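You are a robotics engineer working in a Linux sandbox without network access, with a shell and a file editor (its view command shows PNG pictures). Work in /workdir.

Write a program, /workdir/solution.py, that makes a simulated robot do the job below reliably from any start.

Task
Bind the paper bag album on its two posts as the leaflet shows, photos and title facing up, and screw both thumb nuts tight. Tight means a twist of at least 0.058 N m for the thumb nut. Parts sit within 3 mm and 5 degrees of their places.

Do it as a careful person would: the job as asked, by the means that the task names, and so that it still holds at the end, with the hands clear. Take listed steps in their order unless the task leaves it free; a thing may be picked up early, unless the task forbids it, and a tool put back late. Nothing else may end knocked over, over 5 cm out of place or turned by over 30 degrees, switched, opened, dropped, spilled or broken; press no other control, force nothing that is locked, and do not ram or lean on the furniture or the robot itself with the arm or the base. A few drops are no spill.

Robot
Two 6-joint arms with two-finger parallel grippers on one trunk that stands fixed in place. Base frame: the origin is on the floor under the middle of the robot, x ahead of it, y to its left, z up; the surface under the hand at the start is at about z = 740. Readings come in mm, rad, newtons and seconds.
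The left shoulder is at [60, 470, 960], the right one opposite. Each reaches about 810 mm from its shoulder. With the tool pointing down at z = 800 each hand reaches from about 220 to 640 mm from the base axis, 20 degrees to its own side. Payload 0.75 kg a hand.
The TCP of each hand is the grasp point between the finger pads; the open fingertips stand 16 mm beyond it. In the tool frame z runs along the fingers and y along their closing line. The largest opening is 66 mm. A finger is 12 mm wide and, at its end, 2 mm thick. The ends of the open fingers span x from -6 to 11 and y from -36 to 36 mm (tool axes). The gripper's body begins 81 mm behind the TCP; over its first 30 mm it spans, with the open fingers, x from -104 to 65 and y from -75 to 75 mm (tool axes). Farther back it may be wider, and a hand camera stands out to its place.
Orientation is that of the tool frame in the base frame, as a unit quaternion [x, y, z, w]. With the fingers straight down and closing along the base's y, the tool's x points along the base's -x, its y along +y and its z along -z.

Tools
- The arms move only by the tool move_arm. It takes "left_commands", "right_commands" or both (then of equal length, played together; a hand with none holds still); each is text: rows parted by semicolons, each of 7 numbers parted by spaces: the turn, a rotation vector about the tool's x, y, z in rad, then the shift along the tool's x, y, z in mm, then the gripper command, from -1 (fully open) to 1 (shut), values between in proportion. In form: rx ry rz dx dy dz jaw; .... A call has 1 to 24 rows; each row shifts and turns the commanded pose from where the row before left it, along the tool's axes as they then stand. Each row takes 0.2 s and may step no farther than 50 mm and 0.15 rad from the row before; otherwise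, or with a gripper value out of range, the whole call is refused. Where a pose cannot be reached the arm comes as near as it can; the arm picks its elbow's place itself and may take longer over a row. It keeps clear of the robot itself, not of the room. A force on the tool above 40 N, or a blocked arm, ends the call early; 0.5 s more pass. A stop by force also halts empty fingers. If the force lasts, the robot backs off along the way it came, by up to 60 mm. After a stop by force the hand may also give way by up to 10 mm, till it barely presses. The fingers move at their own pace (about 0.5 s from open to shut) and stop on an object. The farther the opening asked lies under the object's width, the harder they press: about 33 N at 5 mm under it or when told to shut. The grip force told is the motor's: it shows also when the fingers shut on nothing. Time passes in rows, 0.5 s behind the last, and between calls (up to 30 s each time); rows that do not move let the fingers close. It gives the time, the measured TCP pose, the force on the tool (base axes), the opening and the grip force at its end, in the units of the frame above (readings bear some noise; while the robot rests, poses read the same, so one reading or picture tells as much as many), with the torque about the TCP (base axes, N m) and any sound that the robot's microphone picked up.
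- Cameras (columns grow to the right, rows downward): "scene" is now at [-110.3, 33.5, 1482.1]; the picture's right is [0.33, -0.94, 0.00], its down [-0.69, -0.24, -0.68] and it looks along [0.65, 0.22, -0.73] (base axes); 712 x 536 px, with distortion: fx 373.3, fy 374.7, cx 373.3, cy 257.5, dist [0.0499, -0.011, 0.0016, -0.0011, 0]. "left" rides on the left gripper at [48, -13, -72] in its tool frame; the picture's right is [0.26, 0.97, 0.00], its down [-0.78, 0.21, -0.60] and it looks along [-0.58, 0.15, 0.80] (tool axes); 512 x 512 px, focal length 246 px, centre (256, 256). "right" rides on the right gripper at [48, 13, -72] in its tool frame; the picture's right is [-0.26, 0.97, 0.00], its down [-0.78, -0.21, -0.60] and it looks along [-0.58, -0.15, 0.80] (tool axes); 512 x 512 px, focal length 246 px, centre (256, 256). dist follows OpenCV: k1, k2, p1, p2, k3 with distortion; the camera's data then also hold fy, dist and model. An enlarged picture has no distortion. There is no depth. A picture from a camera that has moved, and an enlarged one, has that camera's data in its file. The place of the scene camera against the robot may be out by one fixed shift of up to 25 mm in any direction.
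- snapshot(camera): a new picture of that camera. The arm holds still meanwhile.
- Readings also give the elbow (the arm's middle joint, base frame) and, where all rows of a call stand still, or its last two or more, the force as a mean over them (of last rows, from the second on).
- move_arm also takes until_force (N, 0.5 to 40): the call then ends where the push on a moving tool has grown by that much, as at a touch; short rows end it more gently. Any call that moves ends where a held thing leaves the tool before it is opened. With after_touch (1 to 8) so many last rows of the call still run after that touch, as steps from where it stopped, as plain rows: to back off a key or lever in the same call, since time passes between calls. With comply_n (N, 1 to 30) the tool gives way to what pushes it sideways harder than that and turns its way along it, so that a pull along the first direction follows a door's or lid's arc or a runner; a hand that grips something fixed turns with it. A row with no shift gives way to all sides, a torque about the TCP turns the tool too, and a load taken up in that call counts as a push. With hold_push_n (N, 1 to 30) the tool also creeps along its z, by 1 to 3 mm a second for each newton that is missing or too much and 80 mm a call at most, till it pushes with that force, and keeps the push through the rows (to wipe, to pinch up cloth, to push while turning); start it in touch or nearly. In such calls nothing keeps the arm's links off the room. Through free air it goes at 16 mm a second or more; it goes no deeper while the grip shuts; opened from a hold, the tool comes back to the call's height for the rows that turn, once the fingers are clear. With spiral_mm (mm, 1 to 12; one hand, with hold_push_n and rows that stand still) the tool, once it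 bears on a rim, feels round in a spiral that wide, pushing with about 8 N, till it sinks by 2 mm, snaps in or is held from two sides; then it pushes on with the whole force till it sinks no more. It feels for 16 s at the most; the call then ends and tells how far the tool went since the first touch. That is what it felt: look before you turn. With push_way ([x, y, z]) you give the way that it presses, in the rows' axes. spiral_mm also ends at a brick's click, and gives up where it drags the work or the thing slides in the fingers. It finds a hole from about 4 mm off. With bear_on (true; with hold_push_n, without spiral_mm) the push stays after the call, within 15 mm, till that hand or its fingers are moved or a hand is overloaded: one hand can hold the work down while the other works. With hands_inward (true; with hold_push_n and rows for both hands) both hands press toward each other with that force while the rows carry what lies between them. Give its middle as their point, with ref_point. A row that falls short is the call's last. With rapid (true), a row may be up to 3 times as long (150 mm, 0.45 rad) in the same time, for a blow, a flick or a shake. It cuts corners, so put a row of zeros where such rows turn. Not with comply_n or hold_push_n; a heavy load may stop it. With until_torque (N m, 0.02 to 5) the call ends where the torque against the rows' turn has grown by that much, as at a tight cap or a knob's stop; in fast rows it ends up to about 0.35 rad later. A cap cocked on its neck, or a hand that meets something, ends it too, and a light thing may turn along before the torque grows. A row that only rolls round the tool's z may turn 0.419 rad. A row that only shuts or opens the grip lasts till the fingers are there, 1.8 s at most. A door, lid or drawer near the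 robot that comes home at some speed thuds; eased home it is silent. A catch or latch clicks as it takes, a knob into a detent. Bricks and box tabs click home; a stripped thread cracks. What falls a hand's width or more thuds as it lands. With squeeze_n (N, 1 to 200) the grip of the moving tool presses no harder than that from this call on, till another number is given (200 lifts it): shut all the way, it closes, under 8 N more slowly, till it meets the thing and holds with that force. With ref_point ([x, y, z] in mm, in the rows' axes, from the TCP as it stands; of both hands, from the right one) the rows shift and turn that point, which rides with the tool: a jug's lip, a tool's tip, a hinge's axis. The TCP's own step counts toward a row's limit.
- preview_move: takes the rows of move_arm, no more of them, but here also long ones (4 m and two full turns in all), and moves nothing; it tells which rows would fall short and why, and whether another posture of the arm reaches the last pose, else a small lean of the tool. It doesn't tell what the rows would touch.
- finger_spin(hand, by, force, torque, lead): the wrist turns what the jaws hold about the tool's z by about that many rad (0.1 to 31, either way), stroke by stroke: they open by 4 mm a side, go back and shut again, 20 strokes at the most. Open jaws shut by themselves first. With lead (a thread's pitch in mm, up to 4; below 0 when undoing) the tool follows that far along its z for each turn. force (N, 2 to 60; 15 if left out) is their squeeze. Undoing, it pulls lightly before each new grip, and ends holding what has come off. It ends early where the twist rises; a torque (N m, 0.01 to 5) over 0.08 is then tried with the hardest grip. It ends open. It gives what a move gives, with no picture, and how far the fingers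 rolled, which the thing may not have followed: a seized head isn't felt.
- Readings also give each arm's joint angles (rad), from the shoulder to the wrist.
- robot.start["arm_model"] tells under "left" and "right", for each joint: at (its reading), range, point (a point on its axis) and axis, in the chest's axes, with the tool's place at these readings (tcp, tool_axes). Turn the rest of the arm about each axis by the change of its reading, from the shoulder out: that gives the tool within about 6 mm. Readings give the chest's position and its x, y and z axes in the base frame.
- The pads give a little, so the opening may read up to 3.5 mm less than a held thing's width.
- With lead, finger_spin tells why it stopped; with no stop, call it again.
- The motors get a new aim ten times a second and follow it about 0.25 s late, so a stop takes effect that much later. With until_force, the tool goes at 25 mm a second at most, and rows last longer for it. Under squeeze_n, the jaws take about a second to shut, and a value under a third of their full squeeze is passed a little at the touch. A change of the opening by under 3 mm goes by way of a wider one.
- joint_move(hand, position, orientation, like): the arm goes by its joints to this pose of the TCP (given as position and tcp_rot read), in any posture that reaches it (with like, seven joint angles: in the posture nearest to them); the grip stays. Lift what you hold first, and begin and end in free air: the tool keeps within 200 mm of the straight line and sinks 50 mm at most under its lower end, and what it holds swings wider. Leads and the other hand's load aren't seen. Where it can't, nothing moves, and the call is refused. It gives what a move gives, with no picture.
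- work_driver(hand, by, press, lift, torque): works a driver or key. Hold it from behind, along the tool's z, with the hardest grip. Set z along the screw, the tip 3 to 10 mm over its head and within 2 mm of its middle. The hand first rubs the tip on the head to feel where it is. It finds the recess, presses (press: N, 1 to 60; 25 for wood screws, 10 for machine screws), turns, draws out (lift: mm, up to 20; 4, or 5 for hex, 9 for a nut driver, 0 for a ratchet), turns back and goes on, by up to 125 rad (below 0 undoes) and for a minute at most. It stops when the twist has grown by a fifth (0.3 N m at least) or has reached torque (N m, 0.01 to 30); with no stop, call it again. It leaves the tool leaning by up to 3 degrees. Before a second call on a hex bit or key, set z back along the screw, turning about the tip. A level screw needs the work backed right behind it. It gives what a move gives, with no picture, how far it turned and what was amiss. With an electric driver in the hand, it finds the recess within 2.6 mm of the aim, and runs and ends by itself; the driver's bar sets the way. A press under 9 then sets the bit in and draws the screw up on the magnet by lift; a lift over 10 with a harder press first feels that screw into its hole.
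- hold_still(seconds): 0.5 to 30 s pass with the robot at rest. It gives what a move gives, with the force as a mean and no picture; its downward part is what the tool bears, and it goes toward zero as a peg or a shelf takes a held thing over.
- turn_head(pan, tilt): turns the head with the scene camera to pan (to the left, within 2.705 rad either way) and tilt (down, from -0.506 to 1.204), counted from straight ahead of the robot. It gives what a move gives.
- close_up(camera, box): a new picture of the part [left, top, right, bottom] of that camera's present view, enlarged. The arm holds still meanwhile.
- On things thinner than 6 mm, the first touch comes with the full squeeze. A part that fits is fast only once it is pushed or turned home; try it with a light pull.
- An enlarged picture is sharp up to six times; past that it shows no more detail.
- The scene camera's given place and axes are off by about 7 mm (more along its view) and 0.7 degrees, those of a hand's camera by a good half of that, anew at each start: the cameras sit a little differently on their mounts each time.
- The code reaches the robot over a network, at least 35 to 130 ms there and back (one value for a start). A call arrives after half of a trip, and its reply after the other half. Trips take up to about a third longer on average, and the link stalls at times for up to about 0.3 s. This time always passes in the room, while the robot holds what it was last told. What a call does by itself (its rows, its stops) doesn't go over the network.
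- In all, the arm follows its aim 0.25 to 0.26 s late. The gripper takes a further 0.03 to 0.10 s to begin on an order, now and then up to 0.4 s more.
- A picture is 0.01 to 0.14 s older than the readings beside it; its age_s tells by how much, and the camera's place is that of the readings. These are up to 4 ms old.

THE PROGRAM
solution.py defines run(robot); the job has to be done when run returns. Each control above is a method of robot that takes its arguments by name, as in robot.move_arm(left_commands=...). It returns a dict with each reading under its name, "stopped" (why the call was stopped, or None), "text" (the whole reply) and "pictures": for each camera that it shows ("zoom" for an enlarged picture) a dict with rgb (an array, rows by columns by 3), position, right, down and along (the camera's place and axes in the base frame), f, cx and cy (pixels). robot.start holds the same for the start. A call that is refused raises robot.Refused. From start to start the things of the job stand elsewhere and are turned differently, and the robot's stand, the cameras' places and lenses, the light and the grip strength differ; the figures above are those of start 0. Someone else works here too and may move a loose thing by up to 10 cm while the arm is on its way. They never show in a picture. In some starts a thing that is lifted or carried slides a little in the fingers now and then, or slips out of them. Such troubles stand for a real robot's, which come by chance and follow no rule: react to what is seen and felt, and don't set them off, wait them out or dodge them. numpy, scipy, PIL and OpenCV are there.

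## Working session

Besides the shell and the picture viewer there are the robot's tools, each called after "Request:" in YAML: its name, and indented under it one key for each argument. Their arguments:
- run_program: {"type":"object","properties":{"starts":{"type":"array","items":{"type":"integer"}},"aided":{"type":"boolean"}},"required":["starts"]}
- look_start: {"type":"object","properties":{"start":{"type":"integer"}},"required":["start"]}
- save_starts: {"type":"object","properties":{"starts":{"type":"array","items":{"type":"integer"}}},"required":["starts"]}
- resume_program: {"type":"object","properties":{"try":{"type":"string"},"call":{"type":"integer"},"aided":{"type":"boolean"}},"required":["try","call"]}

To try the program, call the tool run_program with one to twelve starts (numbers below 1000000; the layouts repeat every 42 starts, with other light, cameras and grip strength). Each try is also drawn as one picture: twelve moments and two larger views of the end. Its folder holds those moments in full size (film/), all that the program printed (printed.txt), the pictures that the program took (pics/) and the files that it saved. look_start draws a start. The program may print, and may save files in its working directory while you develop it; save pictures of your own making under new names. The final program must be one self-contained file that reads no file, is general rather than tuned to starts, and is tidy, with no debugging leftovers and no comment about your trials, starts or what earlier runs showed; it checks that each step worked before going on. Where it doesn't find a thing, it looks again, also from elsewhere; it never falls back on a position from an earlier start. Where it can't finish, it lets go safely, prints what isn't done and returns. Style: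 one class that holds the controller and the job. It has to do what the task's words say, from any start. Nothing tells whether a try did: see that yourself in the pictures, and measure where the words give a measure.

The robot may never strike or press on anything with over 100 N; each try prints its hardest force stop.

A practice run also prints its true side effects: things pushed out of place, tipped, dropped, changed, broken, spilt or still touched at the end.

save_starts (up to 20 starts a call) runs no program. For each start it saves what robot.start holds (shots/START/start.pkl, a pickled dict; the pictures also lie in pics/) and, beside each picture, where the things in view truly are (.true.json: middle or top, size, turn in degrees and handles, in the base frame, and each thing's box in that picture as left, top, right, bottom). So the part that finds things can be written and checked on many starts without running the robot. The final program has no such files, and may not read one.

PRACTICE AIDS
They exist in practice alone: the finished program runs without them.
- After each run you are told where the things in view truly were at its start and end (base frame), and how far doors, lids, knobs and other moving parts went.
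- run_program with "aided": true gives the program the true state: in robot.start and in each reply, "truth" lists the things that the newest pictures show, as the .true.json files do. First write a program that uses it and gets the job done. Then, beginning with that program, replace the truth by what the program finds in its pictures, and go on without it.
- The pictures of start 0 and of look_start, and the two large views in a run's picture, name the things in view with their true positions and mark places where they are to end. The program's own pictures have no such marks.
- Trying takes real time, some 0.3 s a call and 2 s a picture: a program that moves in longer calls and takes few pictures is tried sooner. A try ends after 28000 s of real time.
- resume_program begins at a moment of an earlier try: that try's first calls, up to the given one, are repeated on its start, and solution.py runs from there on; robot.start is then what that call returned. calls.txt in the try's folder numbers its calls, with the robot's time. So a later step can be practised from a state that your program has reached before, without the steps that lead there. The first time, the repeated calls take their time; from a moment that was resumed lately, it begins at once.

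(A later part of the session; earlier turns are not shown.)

```bash
cd /workdir; cat src/20_see.py src/30_plan.py
```

```text
class Part:
    # ------------------------------------------------- finding a camera's place

    @staticmethod
    def view_of(picture, arm=None):
        left, _, right = np.linalg.svd(np.array([picture['right'], picture['down'], picture['along']], float).T)
        return SimpleNamespace(p=np.array(picture['position'], float), R=left @ right, f=picture['f'],
                               c=np.array([picture['cx'], picture['cy']]) - 0.5, rgb=picture['rgb'], arm=arm,
                               edges=None)

    def camera_pose(self, arm, q=None, state=None):
        state = arm.state if state is None else state
        _, _, tcp, axes = self.links(arm, self.joints(arm) if q is None else q, state)
        return tcp + apply(axes, arm.camera.p + state[..., SEAT]), axes @ turn(state[..., SEAT_TURN]) @ arm.camera.R

    def eye(self, arm):
        """The hand's camera as it stands."""
        p, R = self.camera_pose(arm)
        return changed(arm.camera, p=p, R=R)

    def look(self, arm):
        """A picture of the hand's camera, with the arm's model corrected by the grid in it."""
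        view = self.view_of(self.call('snapshot', camera=arm.name)['pictures'][arm.name], arm.name)
        view.p, view.R = self.camera_pose(arm)
        view.fixed = self.fix_arm(arm, view)
        view.p, view.R = self.camera_pose(arm)
        view.mat_tint = arm.camera.mat_tint
        return view

    def zoom(self, arm, points, margin):
        """An enlarged picture of these points, with so many mm round them."""
        whole = self.eye(arm)
        p, R = whole.p, whole.R
        pixels = project(whole, points).reshape(-1, 2)
        half = np.ptp(pixels, axis=0).max() / 2 + margin * whole.f / ((np.asarray(points) - p) @ R[:, 2]).min()
        half = np.clip(half, 43, 255)
        middle = np.clip((pixels.min(0) + pixels.max(0)) / 2, half, 512 - half)
        box = np.round(np.r_[middle - half, middle + half]).astype(int).tolist()
        view = self.view_of(self.call('close_up', camera=arm.name, box=box)['pictures']['zoom'], arm.name)
        return changed(view, p=p, R=R, mat_tint=arm.camera.mat_tint)

    def update(self, arm, slope, miss, weight):
        """One step of the Kalman filter over the arm's model."""
        gain = arm.doubt @ slope.T @ np.linalg.solve(np.eye(len(miss)) + weight @ slope @ arm.doubt @ slope.T, weight)
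        arm.state = arm.state + gain @ miss
        arm.doubt = arm.doubt - gain @ slope @ arm.doubt
        arm.doubt = (arm.doubt + arm.doubt.T) / 2

    def fix_arm(self, arm, view):
        """Corrects the arm's model by where the grid shows its camera to be."""
        q = self.joints(arm)
        keep = np.ones(26)
        keep[NEARBY] = np.exp(-norm(q - arm.fixed_at) / 0.6 - 0.02)
        arm.state, arm.fixed_at = arm.state * keep, q
        arm.doubt = arm.doubt * np.outer(keep, keep) + np.diag((1 - keep ** 2) * SPREAD ** 2)
        found = None
        for _ in range(3):
            nudges = np.vstack([np.zeros(26), np.diag(SPREAD) * 1e-3])
            places, frames = self.camera_pose(arm, q, arm.state + nudges)
            slope = np.hstack([places[1:] - places[0], turn_of(frames[1:] @ frames[0].T)]).T / (SPREAD * 1e-3)
            doubt = slope @ arm.doubt @ slope.T
            if found is None:
                spread = np.sqrt(np.diag(doubt))
                found = self.locate(changed(view, p=places[0], R=frames[0]), min(3 * spread[3:].max() + 0.005, 0.14),
                                    min(3 * spread[2] + 1, 25))
                if found is None:
                    return False
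                if spread[:2].max() > 3.5 and not self.count_squares(found) and spread[:2].max() > 5:
                    return False
                floor = np.diag([0.15 ** 2] * 3 + [0.0006 ** 2] * 3)
                noise = np.linalg.inv(found.weight + 1e-6 * np.eye(6)) * 2 + floor
                state, before = arm.state, arm.doubt
            miss = np.r_[found.p - places[0], turn_of(found.R @ frames[0].T)] + slope @ (arm.state - state)
            self.surprise = miss @ np.linalg.solve(slope @ before @ slope.T + noise, miss)
            arm.state, arm.doubt = state, before
            if self.surprise > 60:
                return False
            self.update(arm, slope, miss, np.linalg.inv(noise))
        if found.score > arm.best_score:
            arm.camera.mat_tint, arm.best_score = found.mat_tint, found.score
        return True

    def slide_camera(self, view, shifts):
        """Of these level shifts of a camera, the one by which the board, the nest and the rails fit its
        picture best, and whether it does so clearly."""
        edges = [rectangle(*np.outer(BOARD, [-1, 1]), MAT, 12), rectangle(*NEST, 803, 6),
                 rectangle(*ALBUM, 807, 6)]
        edges = np.vstack(edges + [rectangle((x - 4, x + 4), RAIL_ENDS, 768, 12) for x in RAILS])
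        fits = np.concatenate([self.support(view, edges[:, 0] - some[:, None], edges[:, 1]).mean(1)
                               for some in np.array_split(shifts, len(shifts) // 500 + 1)])
        best = fits.argmax()
        second = fits[norm(shifts - shifts[best]) > 20].max()
        return shifts[best], fits[best] - second > 0.15 * (fits[best] - np.median(fits))

    def count_squares(self, view):
        """Shifts a located camera by whole squares of the grid to its true place; tells whether that is clear."""
        shift, clear = self.slide_camera(shrunk(view, 2), lattice(range(-3, 4), range(-3, 4), [0]) * PITCH)
        view.p = view.p + shift * clear
        return clear

    @staticmethod
    def mat_layers(view):
        """The picture's log brightness, and where it shows the bare mat."""
        soft = cv2.GaussianBlur(view.rgb.astype(np.float32), (0, 0), 2.0)
        logs = np.log(soft + 8)
        tint = logs[..., [0, 2]] - logs[..., 1:2]
        spots = lattice(np.arange(-160, 161, 5), np.arange(-170, 341, 5), [MAT])
        spots = spots[in_view(view, spots) & (abs(spots[:, :2] - [40, 0]) > [75, 80]).any(1)]
        u, v = np.round(project(view, spots)).astype(int).T
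        likely = (soft[v, u, 1] > 45) & (tint[v, u, 0] < 0.3) & (tint[v, u, 1] > -0.55)
        if likely.sum() < 12:
            return None
        tints = tint[v[likely], u[likely]]
        tints = tints[::max(1, len(tints) // 400)]
        alike = (abs(tints[:, None] - tints) < [0.02, 0.035]).all(-1)
        view.mat_tint = tints[alike[alike.sum(1).argmax()]].mean(0)
        grey = np.log(view.rgb.astype(np.float32).mean(-1) + 12)
        smooth, square = cv2.GaussianBlur(grey, (0, 0), 1.2), np.ones((7, 7), np.uint8)
        mat = (abs(tint - view.mat_tint) < [0.065, 0.1]).all(-1) & (soft[..., 1] > 30)
        mat &= cv2.dilate(smooth, square) - cv2.erode(smooth, square) < 0.25
        mat[:2] = mat[-2:] = mat[:, :2] = mat[:, -2:] = False
        return grey, cv2.erode(mat.astype(np.uint8), square[:3, :3])

    @staticmethod
    def grid_marks(view, layers, slack, band):
        """Pixels on the grid's lines, with the axis that each line fixes and its clearness."""
        step = 0.5
        spots = lattice(*[np.arange(-half - slack, half + slack + 1, 5) for half in BOARD], [MAT])
        spots = spots[in_view(view, spots) & (norm(spots - view.p) < 3.5 * (view.p[2] - MAT))]
        if len(spots) < 20:
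            return None
        corner, size = spots.min(0), np.ptp(spots, axis=0)[:2] / step + 1
        grain = np.median((spots - view.p) @ view.R[:, 2]) / view.f
        grey = layers[0] if grain > 0.4 else cv2.GaussianBlur(layers[0], (0, 0), 0.2 / grain)
        grey = flatten(view, grey, corner, step * X, step * Y, size)
        mat = flatten(view, layers[1], corner, step * X, step * Y, size, cv2.INTER_NEAREST)
        mat = cv2.erode(mat, np.ones((5, 5), np.uint8)).astype(np.float32)
        taps = np.arange(-7, 8) / 1.8
        ridge = (1 - taps ** 2) * np.exp(-taps ** 2 / 2)
        ridge -= ridge.mean()
        ridge /= abs(ridge).sum() / 2
        marks, rows = [], int(band / step)
        for axis, (image, mask) in enumerate([(grey, mat), (grey.T, mat.T)]):
            bands = len(image) // rows
            if bands < 1:
                return None
            lines = cv2.filter2D(image, -1, ridge[None].astype(np.float32)) * mask
            lines, mask = [layer[:bands * rows].reshape(bands, rows, -1) for layer in (lines, mask)]
            cover = np.maximum(mask.sum(1), 1)
            profile, middle = lines.sum(1) / cover, (mask * np.arange(rows)[:, None]).sum(1) / cover
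            good = cv2.erode((cover > 0.6 * rows).astype(np.uint8), np.ones((1, 3), np.uint8)) > 0
            if good.sum() < 50:
                return None
            noise = 1.48 * np.median(abs(profile[good])) + 5e-4
            peak = good & (profile >= cv2.dilate(profile, np.ones((1, 21), np.uint8))) & (profile > 1.8 * noise)
            peak[:, [0, -1]] = False
            i, j = np.nonzero(peak)
            left, top, right = profile[i, j - 1], profile[i, j], profile[i, j + 1]
            points = np.zeros((len(i), 3))
            points[:, axis] = j + 0.5 * (left - right) / np.minimum(left + right - 2 * top, -1e-9)
            points[:, 1 - axis] = i * rows + middle[i, j]
            marks.append(np.c_[project(view, corner + points * step), np.full(len(i), axis),
                               np.minimum(top / noise / 6, 1)])
        marks = np.vstack(marks)
        return (marks[:, :2], marks[:, 2].astype(int), marks[:, 3]) if len(marks) >= 15 else None

    @staticmethod
    def fit_grid(view, marks, scales, prior, spread):
        """Moves the camera till the marks lie on the grid's lines."""
        pixels, axis, clear = marks
        each, view = np.arange(len(axis)), changed(view)
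        hold = np.diag(np.repeat(spread, 3) ** -2.0)
        for scale in scales:
            points = at_height(view, pixels, MAT)
            way = points - view.p
            line = np.round((points[each, axis] - GRID[axis]) / PITCH)
            miss = points[each, axis] - GRID[axis] - line * PITCH - STRAY[axis, np.clip(line + 20, 0, 40).astype(int)]
            shift = np.eye(3)[axis]
            shift[:, 2] = -way[each, axis] / way[:, 2]
            slope = np.hstack([shift, np.cross(way, shift)])
            noise = np.hypot(0.12, 0.2 * norm(shift) * (way @ view.R[:, 2]) / view.f / clear)
            weighted = slope.T / (1 + (miss / np.maximum(scale, 2.5 * noise)) ** 2) ** 2 / noise ** 2
            view.weight = weighted @ slope
            drift = np.r_[view.p - prior.p, turn_of(view.R @ prior.R.T)]
            step = -np.linalg.solve(view.weight + hold, weighted @ miss + hold @ drift)
            view.p, view.R = view.p + step[:3], turn(step[3:]) @ view.R
        view.score = clear @ np.exp(-(miss / 0.7) ** 2)
        view.share = view.score / clear.sum()
        return view

    def locate(self, view, angle, height):
        """The camera's pose as the grid shows it, but for whole squares; None if the grid isn't seen."""
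        layers = self.mat_layers(view)
        marks = layers and self.grid_marks(view, layers, 30 if angle > 0.03 else 5, 12)
        if marks is None:
            return None
        pixels, axis, clear = marks
        some = np.sort(np.argsort(-clear, kind='stable')[:len(clear) * 3 // 4])[::max(1, len(clear) // 260)]
        turns = lattice(*[np.linspace(-angle, angle, 2 * int(angle / 0.023) + 3)] * 3)
        turns = turn(turns[norm(turns) <= 1.3 * angle])
        ways = np.einsum('rij,nj->rni', turns, rays(view, pixels[some]))
        spans = -ways[:, np.arange(len(some)), axis[some]] / np.minimum(ways[..., 2], -1e-3)
        above = view.p[2] - MAT
        heights = above + np.linspace(-height, height, 2 * int(height / above / 0.015) + 3)
        phase = (2 * np.pi / PITCH * heights).astype(np.float32)[:, None, None] * spans.astype(np.float32)
        votes = (np.eye(2)[axis[some]] * clear[some, None]).astype(np.float32)
        waves = np.cos(phase) @ votes + 1j * (np.sin(phase) @ votes)
        fits = []
        for rank in np.argsort(-abs(waves).sum(-1).ravel())[:4]:
            i, j = np.unravel_index(rank, waves.shape[:2])
            shift = (GRID - np.angle(waves[i, j]) * PITCH / 2 / np.pi - view.p[:2] + PITCH / 2) % PITCH - PITCH / 2
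            guess = changed(view, p=np.r_[view.p[:2] + shift, MAT + heights[i]], R=turns[j] @ view.R)
            fits.append(self.fit_grid(guess, marks, (3, 2, 2, 1.5, 1, 0.7), guess, (10, 0.1)))
        best = max(fits, key=lambda fit: fit.score)
        best.p[:2] -= np.round((best.p - view.p)[:2] / PITCH) * PITCH
        marks = self.grid_marks(best, layers, -2, 16)
        if marks is None:
            return None
        best = self.fit_grid(best, marks, (1, 0.7, 0.5, 0.4, 0.4), best, (10, 0.1))
        best.mat = layers[1]
        return best if best.score > 10 and best.share > 0.55 else None
# A finger's outline: its z, its two ends along x, and its inner and outer face beyond the pad.
FINGER = np.array([[16, 0, 7, 0, 2], [8, -3, 9, 0, 6], [0, -6, 11, 0, 10], [-10, -10, 12, 1, 15],
                   [-22, -15, 14, 2, 21], [-34, -20, 16, 3, 26], [-46, -26, 23, 4, 29],
                   [-57, -31, 28, 5, 29], [-76, -24, 18, 6, 29]], float)
# The rest of the hand as boxes in the tool's frame: rail, camera, motor, bracket and wrist.
BODY = np.array([[-22, 17, -75, 75, -108, -78], [39, 65, -23, 23, -97, -73], [-40, 12, -23, 23, -136, -88],
                 [-116, -40, -22, 22, -142, -97], [-24, 24, -26, 26, -200, -136]], float)
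PARKED = np.array([-0.05, -0.15, 1.6, 0.0, 1.5, 0.0])
#FUNC
def box(middle, half, yaw=0.0):
    return np.r_[middle, half, yaw]


def block(x, y, top):
    """An upright box that stands on the floor."""
    return box([np.mean(x), np.mean(y), top / 2], [np.ptp(x) / 2, np.ptp(y) / 2, top / 2])


def distances(points, boxes):
    """The distance from each point to the nearest box, right up to 80 mm; negative inside."""
    points = np.asarray(points, np.float32)
    least = np.full(points.shape[:-1], 1e3, np.float32)
    boxes, flat = np.array(boxes, np.float32).reshape(-1, 7), points.reshape(-1, 3)
    span = np.where(boxes[:, 6:] == 0, boxes[:, 3:6], norm(boxes[:, 3:6])[:, None]) + 80
    near = ((boxes[:, :3] + span > flat.min(0, initial=1e4)) & (boxes[:, :3] - span < flat.max(0, initial=-1e4))).all(1)
    for x, y, z, half_x, half_y, half_z, yaw in boxes[near]:
        dx, dy, cos, sin = points[..., 0] - x, points[..., 1] - y, np.cos(yaw), np.sin(yaw)
        a, b = abs(cos * dx + sin * dy) - half_x, abs(cos * dy - sin * dx) - half_y
        c = abs(points[..., 2] - z) - half_z
        outside = np.sqrt(np.maximum(a, 0) ** 2 + np.maximum(b, 0) ** 2 + np.maximum(c, 0) ** 2)
        least = np.minimum(least, outside + np.minimum(np.maximum(np.maximum(a, b), c), 0))
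    return least


def frame(along, closing):
    """Tool axes from the way the fingers point and the line on which they close."""
    along = unit(np.asarray(along, float))
    across = unit(np.cross(closing, along))
    return np.stack([across, np.cross(along, across), along + 0 * across], -1)
class Part:
    # ------------------------------------------------------------ free ways

    @staticmethod
    def finger_points(opening):
        side = [[x, opening / 2 + y, z] for z, *ends in FINGER for x in ends[:2] for y in ends[2:]]
        return np.array([side, np.array(side) * [1, -1, 1]])

    def hand_points(self, arm, opening):
        """Points on the hand and its load in the tool's frame, each with the room it needs."""
        fingers = self.finger_points(opening).reshape(-1, 3)
        body = [lattice(*[np.linspace(low, high, int((high - low) / 32) + 2) for low, high in part.reshape(3, 2)])
                for part in BODY]
        load = np.zeros((0, 3)) if arm.held is None else arm.held.middle + corners(arm.held.kind) @ arm.held.axes.T
        points = np.vstack([fingers, *body, load])
        room = self.caution * np.clip(-0.05 * points[:, 2], 0, 6)
        room[len(points) - len(load):] = 0
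        return points, room

    def obstacles(self, without=()):
        boxes = {**self.things, **{name: bounds(thing) for name, thing in self.loose.items()}}
        return [value for name, value in boxes.items() if name not in without]

    def other(self, arm):
        return self.right if arm is self.left else self.left

    def arm_spheres(self, arm, q):
        """Middles and radii of spheres round an arm's links."""
        elbow, wrist, tcp, axes = self.links(arm, q)
        shoulder = (arm.shoulder - arm.state[ORIGIN]) @ about(Z, arm.state[YAW])
        middles = [shoulder + share * (elbow - shoulder) for share in (0.5, 0.75, 1)]
        middles += [elbow + share * (wrist - elbow) for share in np.linspace(0.15, 1, 7)]
        return np.stack(middles, -2), np.array([55] * 3 + [45] * 7)

    def clearance(self, arm, q, opening=None, without=(), mate_at=None):
        """The room that the arm has to spare at each of these postures; very low beyond its joints' ends."""
        q = np.atleast_2d(q)
        spare = np.full(len(q), -1e3)
        valid = ((q > JOINT_LOW) & (q < JOINT_HIGH)).all(1)
        if not valid.any():
            return spare
        points, room = self.hand_points(arm, (1 - arm.jaw) * OPENING / 2 if opening is None else opening)
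        tcp, axes = self.pose(arm, q[valid])
        middles, radii = self.arm_spheres(arm, q[valid])
        points = np.concatenate([tcp[:, None] + points @ axes.transpose(0, 2, 1), middles], 1)
        room = np.r_[room, radii]
        free = distances(points, self.obstacles(without)) - room
        mate = self.other(arm)
        mate_at = self.joints(mate) if mate_at is None else mate_at
        middles, radii = self.arm_spheres(mate, mate_at)
        to_mate = distances(points, np.c_[middles, np.outer(radii, [0.8] * 3), 0 * radii])
        tcp, axes = self.pose(mate, mate_at)
        if mate.held is not None:
            load = box([0, -50, 0], [50, 58, 0]) if mate.held.kind == 'sheet' else box([0, 0, 0], [55, 0, 0])
            to_mate = np.minimum(to_mate, distances(((points - tcp) @ axes - mate.held.middle) @ mate.held.axes, load))
        parts = np.vstack([BODY, [-30, 28, -62, 62, -80, -30], [-18, 16, -55, 55, -30, 16]]).reshape(-1, 3, 2)
        parts = np.c_[parts.mean(2), np.ptp(parts, axis=2) / 2, np.zeros(len(parts))]
        to_mate = np.minimum(to_mate, distances((points - tcp) @ axes, parts)) - room - 20
        spare[valid] = np.minimum(free, to_mate).min(1)
        return spare

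    @staticmethod
    def between(*postures):
        return np.vstack([np.linspace(a, b, int(abs(b - a).max() / 0.03) + 2)[1:]
                          for a, b in zip(postures, postures[1:])])

    def route(self, arm, goal):
        """Joint readings along a free way to this posture, or None."""
        ends = np.clip([self.joints(arm), goal], JOINT_LOW + 0.002, JOINT_HIGH - 0.002)
        spare, places = self.clearance(arm, ends), self.pose(arm, ends)[0]
        slack = np.minimum(spare - 1, 0.6 * spare)

        def advance(a, b):
            """The postures from a toward b, as far as they are free."""
            path = self.between(a, b)
            needed = np.minimum(slack + 0.12 * norm(self.pose(arm, path)[0][:, None] - places), 15).min(1)
            free = np.cumprod(self.clearance(arm, path) > needed)
            return path[:free.sum()], free.all()

        chance, scale = self.chance, np.array([1, 1, 1, 0.4, 0.4, 0.3])
        trees, order = [[[ends[0]]], [[ends[1]]]], None
        for attempt in range(1000):
            side = attempt % 2
            tcp, axes = self.pose(arm, trees[side][chance.integers(len(trees[side]))][-1])
            if attempt == 0:
                target = ends[0]
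            elif attempt % 8 in (3, 4):
                target = trees[side][-1][-1] - 0.4 * chance.random() * np.eye(6)[1]
            elif attempt % 4 < 2 or attempt < 8:
                target = self.solve(arm, tcp + 70 * Z * chance.random() - 60 * axes[:, 2] * chance.random()
                                    + chance.normal(0, min(attempt, 30), 3), axes)
            else:
                target = ends[0] + chance.random() * (ends[1] - ends[0]) + chance.normal(-0.3 * np.eye(6)[1], 0.2 / scale)
            reached = []
            for tree in (trees[side], trees[1 - side]):
                branch = min(tree, key=lambda way: norm((way[-1] - target) * scale))
                path, whole = advance(branch[-1], target)
                if len(path) < 3 and not whole:
                    break
                target = target if whole else path[-2]
                tree.append(branch + [target])
                reached.append(whole)
            if reached[1:] == [True]:
                order = trees[0][-1] + trees[1][-1][-2::-1]
                break
        if order is None:
            return None
        short = [0]
        while short[-1] < len(order) - 1:
            short.append(next((i for i in range(len(order) - 1, short[-1] + 1, -1)
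                               if advance(order[short[-1]], order[i])[1]), short[-1] + 1))
        return self.between(*[order[i] for i in short])

    def travel(self, arm, goal, pace=1.0):
        """Goes to a posture by a free way."""
        path = self.route(arm, goal)
        if path is None:
            raise Trouble('no free way for the %s arm' % arm.name)
        if not self.follow(arm, path, pace):
            raise Trouble('the %s arm was stopped on its way' % arm.name)

    def park(self, arm):
        if abs(self.joints(arm) - PARKED).max() > 0.08:
            self.travel(arm, PARKED)

    def unhidden(self, arm, pixels, opening):
        """Which pixels of a hand's picture are neither off its edge nor on its fingers."""
        mask = np.zeros((512, 512), np.uint8)
        camera = changed(arm.camera, p=arm.camera.p + arm.state[SEAT])
        for finger in self.finger_points(opening):
            cv2.fillConvexPoly(mask, cv2.convexHull(np.round(project(camera, finger[:-4])).astype(np.int32)), 1)
        mask[[0, -1]] = mask[:, [0, -1]] = 1
        room = cv2.distanceTransform(1 - mask, cv2.DIST_L2, 3)
        u, v = np.moveaxis(np.clip(pixels, 0, 511).astype(int), -1, 0)
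        return room[v, u]

    def viewpoint(self, arm, points, distance, toward=Z, leeway=0.6, without=()):
        """A posture from which the hand's camera sees these points, from about the given side."""
        points = np.asarray(points, float)
        middle, chance, count = points.mean(0), self.chance, 6000
        side = unit(toward + chance.normal(0, leeway / 2, (count, 3)) * chance.random((count, 1)))
        span = distance * chance.uniform(0.95, 1.4, count)
        sight = unit(rays(arm.camera, chance.uniform([150, 60], [362, 360], (count, 2))))
        axes = frame(-side, chance.normal(size=(count, 3))) @ frame(sight, Y).transpose(0, 2, 1)
        eye = middle + side * span[:, None]
        q = self.solve(arm, eye - axes @ (arm.camera.p + arm.state[SEAT]), axes)
        local = (points - eye[:, None]) @ axes @ arm.camera.R
        room = self.unhidden(arm, local[..., :2] / np.maximum(local[..., 2:], 1) * arm.camera.f + arm.camera.c,
                             (1 - arm.jaw) * OPENING / 2).min(1)
        cost = (4 * norm(side - toward) / leeway + 3 * span / distance - np.minimum(room, 40) / 20
                + 0.4 * norm((q - self.joints(arm)) * [1, 1, 1, 0.5, 0.5, 0.5]))
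        good = np.nonzero((room > 12) & ((q > JOINT_LOW + 0.1) & (q < JOINT_HIGH - 0.1)).all(1))[0]
        good = good[np.argsort(cost[good])][:300]
        lines = points[:, None] + np.linspace(0.08, 1, 30)[:, None] * (eye[good, None, None] - points[:, None])
        open_view = distances(lines, self.obstacles(without)) > 0
        good = good[open_view.all((1, 2)) & (self.clearance(arm, q[good]) > 15)]
        return q[good[0]] if len(good) else None

    def calibrate(self, arm):
        """Looks at the mat from a few sides, to learn how the arm truly stands."""
        spot = np.array([-70, 150, MAT] if arm is self.left else [-60, -115, MAT])
        seated, fixes = False, 0
        for x, y, distance, aside in ((0, 0, 260, 0), (-0.5, 0, 180, 0), (0, 0.5, 180, 0), (0, 0.3, 320, 80),
                                      (-0.4, 0.4, 240, 60), (0.2, 0, 200, 110), (-0.3, 0, 330, 30)):
            posture = self.viewpoint(arm, [spot + aside * arm.side * Y], distance, unit(np.array([x, -y * arm.side, 1])), 0.7)
            if posture is not None:
                self.travel(arm, posture)
                seated = seated or self.fix_fingers(arm)
                fixes += self.look(arm).fixed
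            if seated and fixes >= 3:
                return
        if not fixes:
            raise Trouble('the %s camera did not see the mat' % arm.name)
```

```bash
cd /workdir; cat src/40_match.py src/45_survey.py
```

```text
HOLE, SPAN, POST, TIPS = 3.13, 70.0, 2.5, 850.0
# A nut's radius at some heights over its middle.
NUT_SHAPE = ((-6.5, 8.8), (4.0, 8.8), (5.3, 6.0), (6.2, 3.0), (6.5, 0.1))
#FUNC
def ring(middle, radius, axes=np.eye(3), count=24):
    """Points and tangents round a circle."""
    angle = np.arange(count) * 2 * np.pi / count
    out = np.stack([np.cos(angle), np.sin(angle), 0 * angle], 1) @ axes.T
    return np.stack([middle + radius * out, np.cross(axes[:, 2], out)], 1)


def stroke(start, end, count):
    """Points and tangents along a straight edge."""
    return np.stack([np.linspace(start, end, count), [unit(np.subtract(end, start))] * count], 1)


def rectangle(x, y, z, spacing):
    """Points and tangents round a level rectangle."""
    ends = np.array([[x[i], y[j], z] for i, j in ((0, 0), (1, 0), (1, 1), (0, 1), (0, 0))], float)
    return np.vstack([stroke(a, b, int(norm(b - a) / spacing) + 3)[1:-1] for a, b in zip(ends, ends[1:])])


def holes(thing):
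    """The middles of the two holes in the upper face of a sheet or a strip."""
    return thing.middle[..., None, :] + np.array([[-SPAN / 2, 0, 2], [SPAN / 2, 0, 2]]) @ np.swapaxes(thing.axes, -1, -2)
class Part:
    # ------------------------------------------------------ matching outlines

    @staticmethod
    def edges(view, blur=1.2):
        """For each pixel, how clearly an edge runs through it and which way it faces."""
        if view.edges is None:
            logs = np.log(cv2.GaussianBlur(view.rgb.astype(np.float32), (0, 0), blur) + 25)
            dx, dy = cv2.Sobel(logs, -1, 1, 0) / 8, cv2.Sobel(logs, -1, 0, 1) / 8
            xx, xy, yy = (dx * dx).sum(-1), (dx * dy).sum(-1), (dy * dy).sum(-1)
            size = np.sqrt(xx + yy) + 1e-6
            clear = size / (size + 3 * np.median(size) + 0.01) * size / cv2.dilate(size, np.ones((3, 3), np.uint8))
            view.edges = np.dstack([xx - yy, 2 * xy]) * (clear / size ** 2)[..., None]
        return view.edges

    def match(self, view, outline, reach):
        """How well an outline fits the picture when shifted by up to so many pixels each way."""
        edges = np.pad(self.edges(view), ((2 * reach + 1,) * 2,) * 2 + ((0, 0),))
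        pixels = project(view, outline[:, 0])
        along = project(view, outline[:, 0] + 0.1 * outline[:, 1]) - pixels
        facing = 2 * np.arctan2(along[:, 0], -along[:, 1])
        score, size = np.zeros((2 * reach + 1,) * 2, np.float32), np.array(view.rgb.shape[1::-1])
        for (u, v), angle in zip(np.round(np.clip(pixels, -reach - 1, size + reach)).astype(int) + reach + 1, facing):
            patch = edges[v:v + 2 * reach + 1, u:u + 2 * reach + 1]
            score += np.maximum(patch[..., 0] * np.cos(angle) + patch[..., 1] * np.sin(angle), 0)
        return cv2.GaussianBlur(score / len(outline), (0, 0), 0.8)

    def sightings(self, view, outline, middle, reach, count=6):
        """The pixels where an outline's middle may be, within so many mm, and how well each fits."""
        reach = int(reach * view.f / ((middle - view.p) @ view.R[:, 2])) + 2
        score = self.match(view, outline, reach)
        peak = score >= cv2.dilate(score, np.ones((5, 5), np.uint8))
        peak[[0, -1]] = peak[:, [0, -1]] = False
        v, u = np.nonzero(peak)
        best = np.argsort(-score[v, u])[:count]
        v, u = v[best], u[best]
        top = score[v, u]
        fine = [0.5 * (low - high) / np.minimum(low + high - 2 * top, -1e-6)
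                for low, high in ((score[v, u - 1], score[v, u + 1]), (score[v - 1, u], score[v + 1, u]))]
        return project(view, middle) + np.c_[u + fine[0], v + fine[1]] - reach, top

    @staticmethod
    def post_outline(view, tip, length):
        toward = unit((view.p - tip) * [1, 1, 0] + 1e-6)
        side = POST * np.cross(Z, toward)
        rim = ring(tip - Z, POST, count=20)
        slope = norm((view.p - tip)[:2]) / (view.p - tip)[2]
        count = int(np.clip(slope * min(length, 14) * 2, 1, 14))
        parts = [ring(tip, 1.45, count=10), rim[((rim[:, 0] - tip) @ toward < 0.3) | (slope < 0.25)]]
        return np.vstack(parts + [stroke(tip + out - 1.5 * Z, tip + out - min(length, 14) * Z, count)
                                  for out in (side, -side)])

    def see_posts(self, view, reach=3.0):
        """The tips of both posts as this picture shows them, and how well they fit."""
        found = []
        for tip in self.posts:
            pixels, fit = self.sightings(view, self.post_outline(view, tip, TIPS - self.top), tip, reach)
            found.append((at_height(view, pixels, TIPS), fit))
        (first, fit_first), (second, fit_second) = found
        apart = second - first[:, None]
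        fit = (fit_first[:, None] + fit_second) / 2 * np.exp(-((norm(apart) - SPAN) / 1.2) ** 2 - (apart[..., 1] / 4) ** 2)
        i, j = np.unravel_index(fit.argmax(), fit.shape)
        return np.array([first[i], second[j]]), fit[i, j]

    def see_holes(self, view, thing, pivot, spread, reach):
        """The pose of a sheet or strip by its two holes, and how well they fit.

        The spread tells how far it may be shifted along its own axes and turned about them at the pivot.
        """
        def moved(change):
            axes = thing.axes @ turn(change[..., 3:])
            middle = pivot + change[..., :3] @ thing.axes.T + axes @ ((thing.middle - pivot) @ thing.axes)
            return changed(thing, middle=middle, axes=axes)

        def slopes(change):
            pixels = project(view, holes(moved(change + np.vstack([np.zeros(6), np.diag(spread) * 1e-3])))).reshape(7, 4)
            return pixels[0], (pixels[1:] - pixels[0]).T / 1e-3

        (first, fit_first), (second, fit_second) = [self.sightings(view, ring(hole, HOLE, thing.axes), hole, reach, 12)
                                                    for hole in holes(thing)]
        i, j = lattice(range(len(first)), range(len(second))).astype(int).T
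        if not len(i):
            return thing, 0.0
        seen, change = np.c_[first[i], second[j]], np.zeros(6)
        noise = (0.2 * view.f / norm(thing.middle - view.p)) ** 2 * np.eye(4)
        pixels, slope = slopes(change)
        odd = (np.linalg.solve(slope @ slope.T + 4 * noise, (seen - pixels).T).T * (seen - pixels)).sum(1)
        fit = np.sqrt(fit_first[i] * fit_second[j]) * np.exp(-odd / 60)
        for _ in range(3):
            miss = seen[fit.argmax()] - pixels + slope @ (change / spread)
            change = spread * (slope.T @ np.linalg.solve(slope @ slope.T + noise, miss))
            pixels, slope = slopes(change)
        return moved(change), fit.max()

    @staticmethod
    def outline_of(view, thing):
        """The edges that a strip or a nut shows to a camera."""
        if thing.kind == 'strip':
            a, b, c, d = thing.middle + (STRIP * [[-1, -1, 1], [1, -1, 1], [1, 1, 1], [-1, 1, 1]]) @ thing.axes.T
            return np.vstack([stroke(a, b, 22)[1:-1], stroke(b, c, 7)[1:-1], stroke(c, d, 22)[1:-1], stroke(d, a, 7)[1:-1]]
                             + [ring(hole, HOLE, thing.axes, 12) for hole in holes(thing)])
        skin = np.vstack([ring(thing.middle + z * thing.axes[:, 2], r, thing.axes, 40)[:, 0] for z, r in NUT_SHAPE])
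        hull = skin[cv2.convexHull(project(view, skin).astype(np.float32), returnPoints=False)[:, 0]]
        hull = np.vstack([hull, hull[:1]])
        length = np.r_[0, np.cumsum(norm(np.diff(project(view, hull), axis=0)))]
        marks = np.linspace(0, length[-1], 48, endpoint=False)
        points = np.stack([np.interp(marks, length, column) for column in hull.T], 1)
        along = np.diff(hull, axis=0)[np.searchsorted(length, marks, 'right') - 1]
        return np.stack([points, unit(along)], 1)

    def visible(self, view, points, without=()):
        """Which points the camera has a free view of."""
        lines = points[:, None] + np.arange(4, 160, 4)[:, None] * unit(view.p - points)[:, None]
        free = in_view(view, points, 3) & (distances(lines, self.obstacles(without)) > 0).all(1)
        if view.arm is not None:
            arm = self.left if view.arm == 'left' else self.right
            free &= self.unhidden(arm, project(self.eye(arm), points), self.width(arm)) > 2
        return free

    def support(self, view, points, tangents):
        """How clearly edges run through these points in these directions."""
        pixels = project(view, points)
        along = project(view, points + 0.1 * tangents) - pixels
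        facing = 2 * np.arctan2(along[..., 0], -along[..., 1])
        edges = cv2.remap(self.edges(view), pixels.reshape(-1, pixels.shape[-2], 2).astype(np.float32), None,
                          cv2.INTER_LINEAR).reshape(pixels.shape)
        return np.maximum(edges[..., 0] * np.cos(facing) + edges[..., 1] * np.sin(facing), 0)

    def see_loose(self, view, thing, reach, swing, without=()):
        """Shifts and turns a lying strip or nut till it fits the picture; gives the fit and the share in view."""
        grain = norm(thing.middle - view.p) / view.f
        for step in (max(reach / 14, grain), grain / 3):
            outline = self.outline_of(view, thing)
            seen = self.visible(view, outline[:, 0], without)
            if seen.sum() < 10:
                return thing, 0.0, 0.0
            shifts = np.linspace(-reach, reach, 2 * int(reach / step) + 3)
            swings = np.linspace(-swing, swing, 2 * int(swing * 40 / step) + 1) * (swing * 40 >= step)
            moves = lattice(shifts, shifts, swings)
            turned = about(Z, moves[:, 2]).transpose(0, 2, 1)
            points = (outline[seen, 0] - thing.middle) @ turned + (thing.middle + moves * [1, 1, 0])[:, None]
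            fit = self.support(view, points, outline[seen, 1] @ turned).mean(1)
            best = (fit * (1 - 0.03 * norm(moves[:, :2]) / reach)).argmax()
            thing = changed(thing, middle=thing.middle + moves[best] * [1, 1, 0], axes=turned[best].T @ thing.axes)
            reach, swing = 1.5 * step, min(swing, 1.5 * step / 40)
        return thing, fit[best], seen.mean()

    def fix_fingers(self, arm):
        """Corrects the camera's seat by where it sees the open fingertips."""
        tcp, axes = self.pose(arm)
        corners = np.array([[10.3, 10.75, 0], [6.8, 3.75, 16], [6.8, 0, 16], [-1.2, 0, 16], [-5.2, 0.25, 0]])
        corners = (corners + OPENING / 2 * Y) * np.array([[[1, -1, 1]], [[1, 1, 1]]])
        tips = corners[:, 2:4].mean(1)
        view = self.zoom(arm, tcp + tips @ axes.T, 16)
        view = changed(view, p=(view.p - tcp) @ axes, R=axes.T @ view.R)
        found = [self.sightings(view, np.vstack([stroke(a, b, 14), stroke(c, d, 10), stroke(d, e, 14)]), tip, 13, 1)
                 for (a, b, c, d, e), tip in zip(corners, tips)]
        if min(fit[0] for _, fit in found) < 0.4:
            return False
        seen, state, doubt = np.ravel([pixels for pixels, _ in found]), arm.state, arm.doubt
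        for _ in range(3):
            pixels = np.array([project(changed(view, p=arm.camera.p + near[SEAT], R=turn(near[SEAT_TURN]) @ arm.camera.R),
                                       tips).ravel() for near in arm.state + np.vstack([np.zeros(26), 1e-5 * np.eye(26)])])
            slope = (pixels[1:] - pixels[0]).T / 1e-5
            miss = seen - pixels[0] + slope @ (arm.state - state)
            arm.state, arm.doubt = state, doubt
            if miss @ np.linalg.solve(slope @ doubt @ slope.T + 2 * np.eye(4), miss) > 25:
                return False
            self.update(arm, slope, miss, np.eye(4) / 0.5)
        return True
# The pages in the order of the leaflet, each with its red and blue against its green, beyond the mat's.
PAGES = {'red': (1.13, -0.34), 'green': (-0.28, -0.8), 'yellow': (0.27, -1.5), 'blue': (-0.37, 0.33)}
# Places that the nest, the rack or the board's edge may hide from the scene camera.
HIDDEN = ((145, 10), (165, 160), (150, -140), (110, 350), (-60, 370), (40, -130), (30, -330), (-150, -250), (-170, 60))
#FUNC
def tint_of(view):
    """For each pixel, the logs of its red and blue over its green, beyond those of the mat."""
    logs = np.log(cv2.GaussianBlur(view.rgb.astype(np.float32), (0, 0), 1.0) + 8)
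    return (logs[..., [0, 2]] - logs[..., 1:2] - view.mat_tint).astype(np.float32)


def disc(diameter):
    return cv2.getStructuringElement(cv2.MORPH_ELLIPSE, (int(diameter) | 1,) * 2)


def lying_height(axis):
    """How high a nut's middle is over what it rests on."""
    return max(radius * norm(axis[:2]) - z * axis[2] for z, radius in NUT_SHAPE)
class Part:
    # ------------------------------------------------------ finding the things

    def scene(self, points):
        """An enlarged picture of the scene camera that shows these points."""
        pixels, size = project(self.head, points), self.head.rgb.shape[1::-1]
        window = np.clip(np.r_[pixels.min(0) - 4, pixels.max(0) + 4], 0, [*size, *size]).round().astype(int)
        view = self.view_of(self.call('close_up', camera='scene', box=window.tolist())['pictures']['zoom'])
        return changed(self.head, rgb=view.rgb, f=view.f, c=view.c, edges=None)

    def find_board(self):
        """Finds the board, and the scene camera's place over it."""
        for pan in (None, 0.0, 0.35, -0.35):
            if pan is not None:
                self.call('turn_head', pan=pan, tilt=0.8)
            self.head = told = self.view_of(self.call('snapshot', camera='scene')['pictures']['scene'])
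            wide = shrunk(self.scene(lattice([200, 750], [-480, 600], [MAT])), 2.5)
            shift, _ = self.slide_camera(wide, -lattice(np.arange(330, 620, 4), np.arange(-300, 350, 4), [0]))
            self.head = changed(told, p=told.p + shift)
            found = self.locate(self.scene(lattice([-205, 205], [-115, 155], [MAT])), 0.035, 35)
            if found is not None and self.count_squares(found):
                self.head = changed(told, p=found.p, R=found.R, mat_tint=found.mat_tint)
                return (told.p - found.p - shift) * [0.5, 0.5, 0]
        raise Trouble('the board was not found')

    def order_of_slots(self):
        """The rack's slots in the order in which their sheets are bound."""
        view = self.scene(lattice([-130, 130], [RACK - 60, RACK + 60], [760, 890]))
        patches = np.array([lattice([x - 4], RACK + np.arange(15, 46, 5), np.arange(850, 871, 5)) for x in SLOTS[:4]])
        seen = np.median(cv2.remap(tint_of(view), project(view, patches).astype(np.float32), None, cv2.INTER_LINEAR), 1)
        order = [int(norm(seen - tint).argmin()) for tint in PAGES.values()]
        if len(set(order)) < 4:
            raise Trouble('the four pages were not told apart')
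        return order + [4]

    def brass(self, view):
        """The pixels at the middles of the brass blobs that are about as large as a nut."""
        tint, grain = tint_of(view), self.grain(view)
        mask = (tint[..., 1] + 1.3 * tint[..., 0] < -0.25) & (tint[..., 1] < -0.5) & (tint[..., 0] > 0.05)
        mask = cv2.morphologyEx(mask.astype(np.uint8), cv2.MORPH_CLOSE, disc(2 / grain))
        middles = []
        for contour in cv2.findContours(mask, cv2.RETR_EXTERNAL, cv2.CHAIN_APPROX_SIMPLE)[0]:
            middle, sides, _ = cv2.minAreaRect(contour)
            sides = np.array(sides) * ((at_height(view, middle, MAT) - view.p) @ view.R[:, 2]) / view.f
            if sides.min() > 4.5 and 11 < sides.max() < 38:
                middles.append(middle)
        return np.reshape(middles, (-1, 2))

    @staticmethod
    def grain(view):
        """The size of a pixel on the mat, in the middle of the picture."""
        return min(norm(at_height(view, np.array(view.rgb.shape[1::-1]) / 2, MAT) - view.p), 1000) / view.f

    def floors(self, view, pixel, height):
        """The places on the album, the mat or the table where a thing so high may be if it shows at a pixel."""
        on_album, on_mat, on_table = [at_height(view, pixel, z + height) for z in (self.top, MAT, TABLE)]
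        beyond_mat = [(abs(place[:2]) - BOARD).max() for place in (on_mat, on_table)]
        fits = [(abs(on_album[:2] - [40, 0]) < [62, 70]).all() and norm((self.posts - on_album)[:, :2]).min() > 11,
                beyond_mat[0] < 3 and distances(on_mat, self.things['nest']) > 2, 3 < beyond_mat[1] < 90]
        return [place for place, fit in zip((on_album, on_mat, on_table), fits) if fit]

    def spot_nuts(self, view, ceiling):
        for pixel in self.brass(view):
            for place in self.floors(view, pixel, NUT[2]):
                if self.visible(view, place[None] + 6 * Z, [*self.loose, 'board'])[0]:
                    if place[2] < ceiling:
                        yield part('nut', place), 0.5
                    break

    def spot_strips(self, view):
        """Strips by their two holes: dark spots in white."""
        step, spots = 0.7, lattice(np.arange(-230, 231, 10), np.arange(-410, 431, 10), [MAT + 4])
        spots = spots[in_view(view, spots) & (norm(spots - view.p) < 2.5 * (view.p[2] - MAT))]
        if not len(spots):
            return
        corner, size = spots.min(0) - [10, 10, 0], np.ptp(spots, axis=0)[:2] / step + 30
        grey, tint = [flatten(view, image, corner, step * X, step * Y, size)
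                      for image in (np.log(view.rgb.astype(np.float32).mean(-1) + 12), norm(tint_of(view)))]
        grey = cv2.GaussianBlur(grey, (0, 0), 1.0)
        dark = cv2.GaussianBlur(np.minimum(cv2.morphologyEx(grey, cv2.MORPH_BLACKHAT, disc(10 / step)), 0.5), (0, 0), 2.5)
        pale = cv2.GaussianBlur((tint < 0.3).astype(np.float32), (0, 0), 5) > 0.6
        v, u = np.nonzero((dark >= cv2.dilate(dark, disc(8 / step))) & (dark > 0.12) & pale)
        points = corner + np.c_[u, v, 0 * u] * step
        points = points[self.visible(view, points + 10 * Z, [*self.loose, 'board'])]
        for i, j in zip(*np.nonzero(np.triu(abs(norm(points - points[:, None]) - 74) < 14))):
            pixels = project(view, points[[i, j]])
            middles = self.floors(view, pixels.mean(0), 4) + [at_height(view, pixels.mean(0), 772.0)]
            fits = []
            for middle in middles:
                ends = at_height(view, pixels, middle[2])
                along = ends[1] - ends[0]
                on_rails = abs(ends[:, 0].mean() - np.mean(RAILS)) < 15 and abs(along[0]) > 55 and middle[1] > RAIL_ENDS[0]
                if abs(norm(along) - SPAN) < 3 and (middle[2] == 772) == on_rails:
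                    strip = part('strip', ends.mean(0) - 2 * Z, about(Z, np.arctan2(along[1], along[0])))
                    fits.append(self.see_loose(view, strip, 2, 0.03, [*self.loose, 'rail0', 'rail1']))
            strip, fit, share = max(fits, key=lambda found: found[1], default=(None, 0, 0))
            if fit > 0.5 and share > 0.4 and self.is_white(view, strip):
                yield strip, fit * share

    def is_white(self, view, strip):
        """Whether a strip's face is evenly pale, and no darker than what lies beside it."""
        points = strip.middle + lattice(np.delete(np.arange(-49, 50, 7), [2, 12]), [-12, -4, 4, 12], [2]) @ strip.axes.T
        seen = self.visible(view, points, [*self.loose, 'rail0', 'rail1']).reshape(-1, 4)[:, 1:3].all(1)
        pixels = project(view, points).reshape(-1, 4, 2).astype(np.float32)
        grey = np.log(cv2.remap(view.rgb, pixels, None, cv2.INTER_LINEAR).mean(-1) + 12)[seen]
        tint = norm(cv2.remap(tint_of(view), pixels, None, cv2.INTER_LINEAR))[seen]
        good = (tint[:, 1:3] < 0.35).all(1) & (grey[:, 1:3].min(1) > grey[:, [0, 3]].min(1) + 0.04)
        return seen.sum() > 3 and good.mean() > 0.6

    def note_loose(self, view, ceiling=800):
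        """Enters the loose strips and nuts that a picture shows; higher than the ceiling, brass may be print."""
        for thing, worth in [*self.spot_strips(view), *self.spot_nuts(view, ceiling)]:
            thing.worth = worth
            same = [name for name, other in self.loose.items() if other.kind == thing.kind
                    and norm(other.middle - thing.middle) < 26
                    and (thing.kind == 'nut' or abs((other.middle - thing.middle) @ thing.axes[:, 1]) < 14)]
            if not same or self.loose[same[0]].worth < worth:
                self.loose[same[0] if same else '%s%d' % (thing.kind, next(self.numbers))] = thing

    def survey(self):
        """Finds the loose things anew with the scene camera."""
        for arm in self.arms:
            self.park(arm)
        inspected = [self.loose[name] for name in self.known('nut')]
        self.loose = {name: thing for name, thing in self.loose.items()
                      if not self.visible(self.head, thing.middle[None], [name])[0]}
        for y in (-250, 20, 290):
            self.note_loose(self.scene(lattice([-205, 205], [y - 135, y + 135], [745])))
        for name, thing in self.loose.items():
            if thing.kind == 'nut':
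                self.loose[name] = next((nut for nut in inspected if norm(nut.middle - thing.middle) < 5), thing)

    @staticmethod
    def bore(view, nut):
        """How sharp a step the picture has round the hole in a nut's underside."""
        mouths = nut.middle + lattice(*[np.linspace(-0.9, 0.9, 7)] * 2, [-NUT[2]]) @ nut.axes.T
        points = mouths[:, None, None] + [ring(0, 2.6 + out, nut.axes)[:, 0] for out in (-0.9, -0.3, 0.3, 0.9)]
        pixels = project(view, points).reshape(-1, 24, 2).astype(np.float32)
        grey = np.log(cv2.remap(view.rgb, pixels, None, cv2.INTER_LINEAR).mean(-1) + 12).reshape(-1, 4, 24)
        return abs(grey[:, 2] - grey[:, 1] - (grey[:, 3] - grey[:, 0]) / 3).mean(1).max()

    def see_nut(self, view, name):
        """How a nut lies, by its outline and its hole in a close picture; None if it isn't there."""
        pixels = self.brass(view)
        if not len(pixels):
            return None
        pixel = pixels[norm(pixels - project(view, self.loose[name].middle)).argmin()]
        coarse = shrunk(view, max(0.25 / self.grain(view), 1))

        def fitted(floor, tilt, heading):
            axes = about(Z, heading) @ about(Y, tilt)
            guess = part('nut', at_height(view, pixel, floor + lying_height(axes[:, 2])), axes)
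            seen, fit = self.sightings(coarse, self.outline_of(coarse, guess), guess.middle, 4, 1)
            middle = at_height(coarse, seen[0], guess.middle[2]) if len(fit) else guess.middle
            return changed(guess, middle=middle, floor=floor, lie=np.array([tilt, heading]),
                           facing=unit(view.p - middle) @ axes[:, 2],
                           worth=1 + fit.sum() * (1 if abs(np.sin(2 * tilt)) < 0.01 else 0.9))

        def best_of(nuts):
            return max(nuts, key=lambda found: found.worth, default=None)

        nuts = []
        for place in self.floors(view, pixel, NUT[2]):
            may_lean = distances(place, self.obstacles([name, 'table'] + ['board', 'nest', 'stack'] * int(place[2] > MAT))) < 14
            tilts = np.radians([30, 50, 70, 90, 115, 145] if may_lean else [90])
            nuts += [fitted(place[2] - NUT[2], *lie) for lie in [(0, 0), (np.pi, 0), *lattice(tilts, np.arange(24) * np.pi / 12)]]
        best = best_of(nuts)
        if best is None or best.worth < (1.4 if best.floor > 800 else 1.3):
            return None
        if abs(best.facing) > 0.55:
            open_end = self.bore(view, best_of(found for found in nuts if found.facing < -0.3) or best) > 0.2
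            best = best_of(found for found in nuts if (found.facing < 0) == open_end)
        if abs(np.sin(best.lie[0])) > 0.01:
            tilts = [0] if abs(np.cos(best.lie[0])) < 0.01 else np.arange(-2, 3) * 0.08
            best = best_of(fitted(best.floor, *lie) for lie in best.lie + lattice(tilts, np.arange(-3, 4) * 0.05))
        return best

    def look_at(self, points, distance, without=(), toward=Z):
        """Sets a hand's camera before these points; gives its arm and its picture, or None twice."""
        for arm in sorted(self.arms, key=lambda arm: norm(np.mean(points, 0) + arm.state[ORIGIN] - arm.shoulder)):
            self.park(self.other(arm))
            posture = self.viewpoint(arm, points, distance, toward, 0.8, without)
            if posture is not None:
                self.travel(arm, posture)
                return arm, self.look(arm)
        return None, None

    def inspect(self, name):
        """Looks at a nut from close by, to learn how it lies; forgets it if it isn't there."""
        nut = self.loose[name]
        for distance in (130, 200):
            arm, _ = self.look_at([nut.middle + 7 * Z], distance, [name, 'board'])
            if arm is not None:
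                nut = self.see_nut(self.zoom(arm, [nut.middle], 34), name)
                break
        if nut is None or nut.worth < 1:
            del self.loose[name]
        else:
            self.loose[name] = nut

    def known(self, kind):
        """The names of the loose strips, or of the nuts that have been inspected."""
        return [name for name, thing in self.loose.items() if thing.kind == kind and (kind == 'strip' or thing.worth > 1)]

    def search(self, kind, needed):
        """Looks for strips or nuts till so many are known: with the scene camera, then wherever that can't see."""
        self.survey()
        for spot in [None, *[[x, y, MAT + 8] for x, y in HIDDEN], [40, 0, self.top + 8]]:
            if spot is not None:
                arm, view = self.look_at([spot], 230, self.loose)
                if arm is not None:
                    self.note_loose(view, spot[2] + 20 if kind == 'nut' else 800)
            for name, thing in list(self.loose.items()):
                if kind == thing.kind == 'nut' and thing.worth < 1:
                    self.inspect(name)
            if len(self.known(kind)) >= needed:
                return
```

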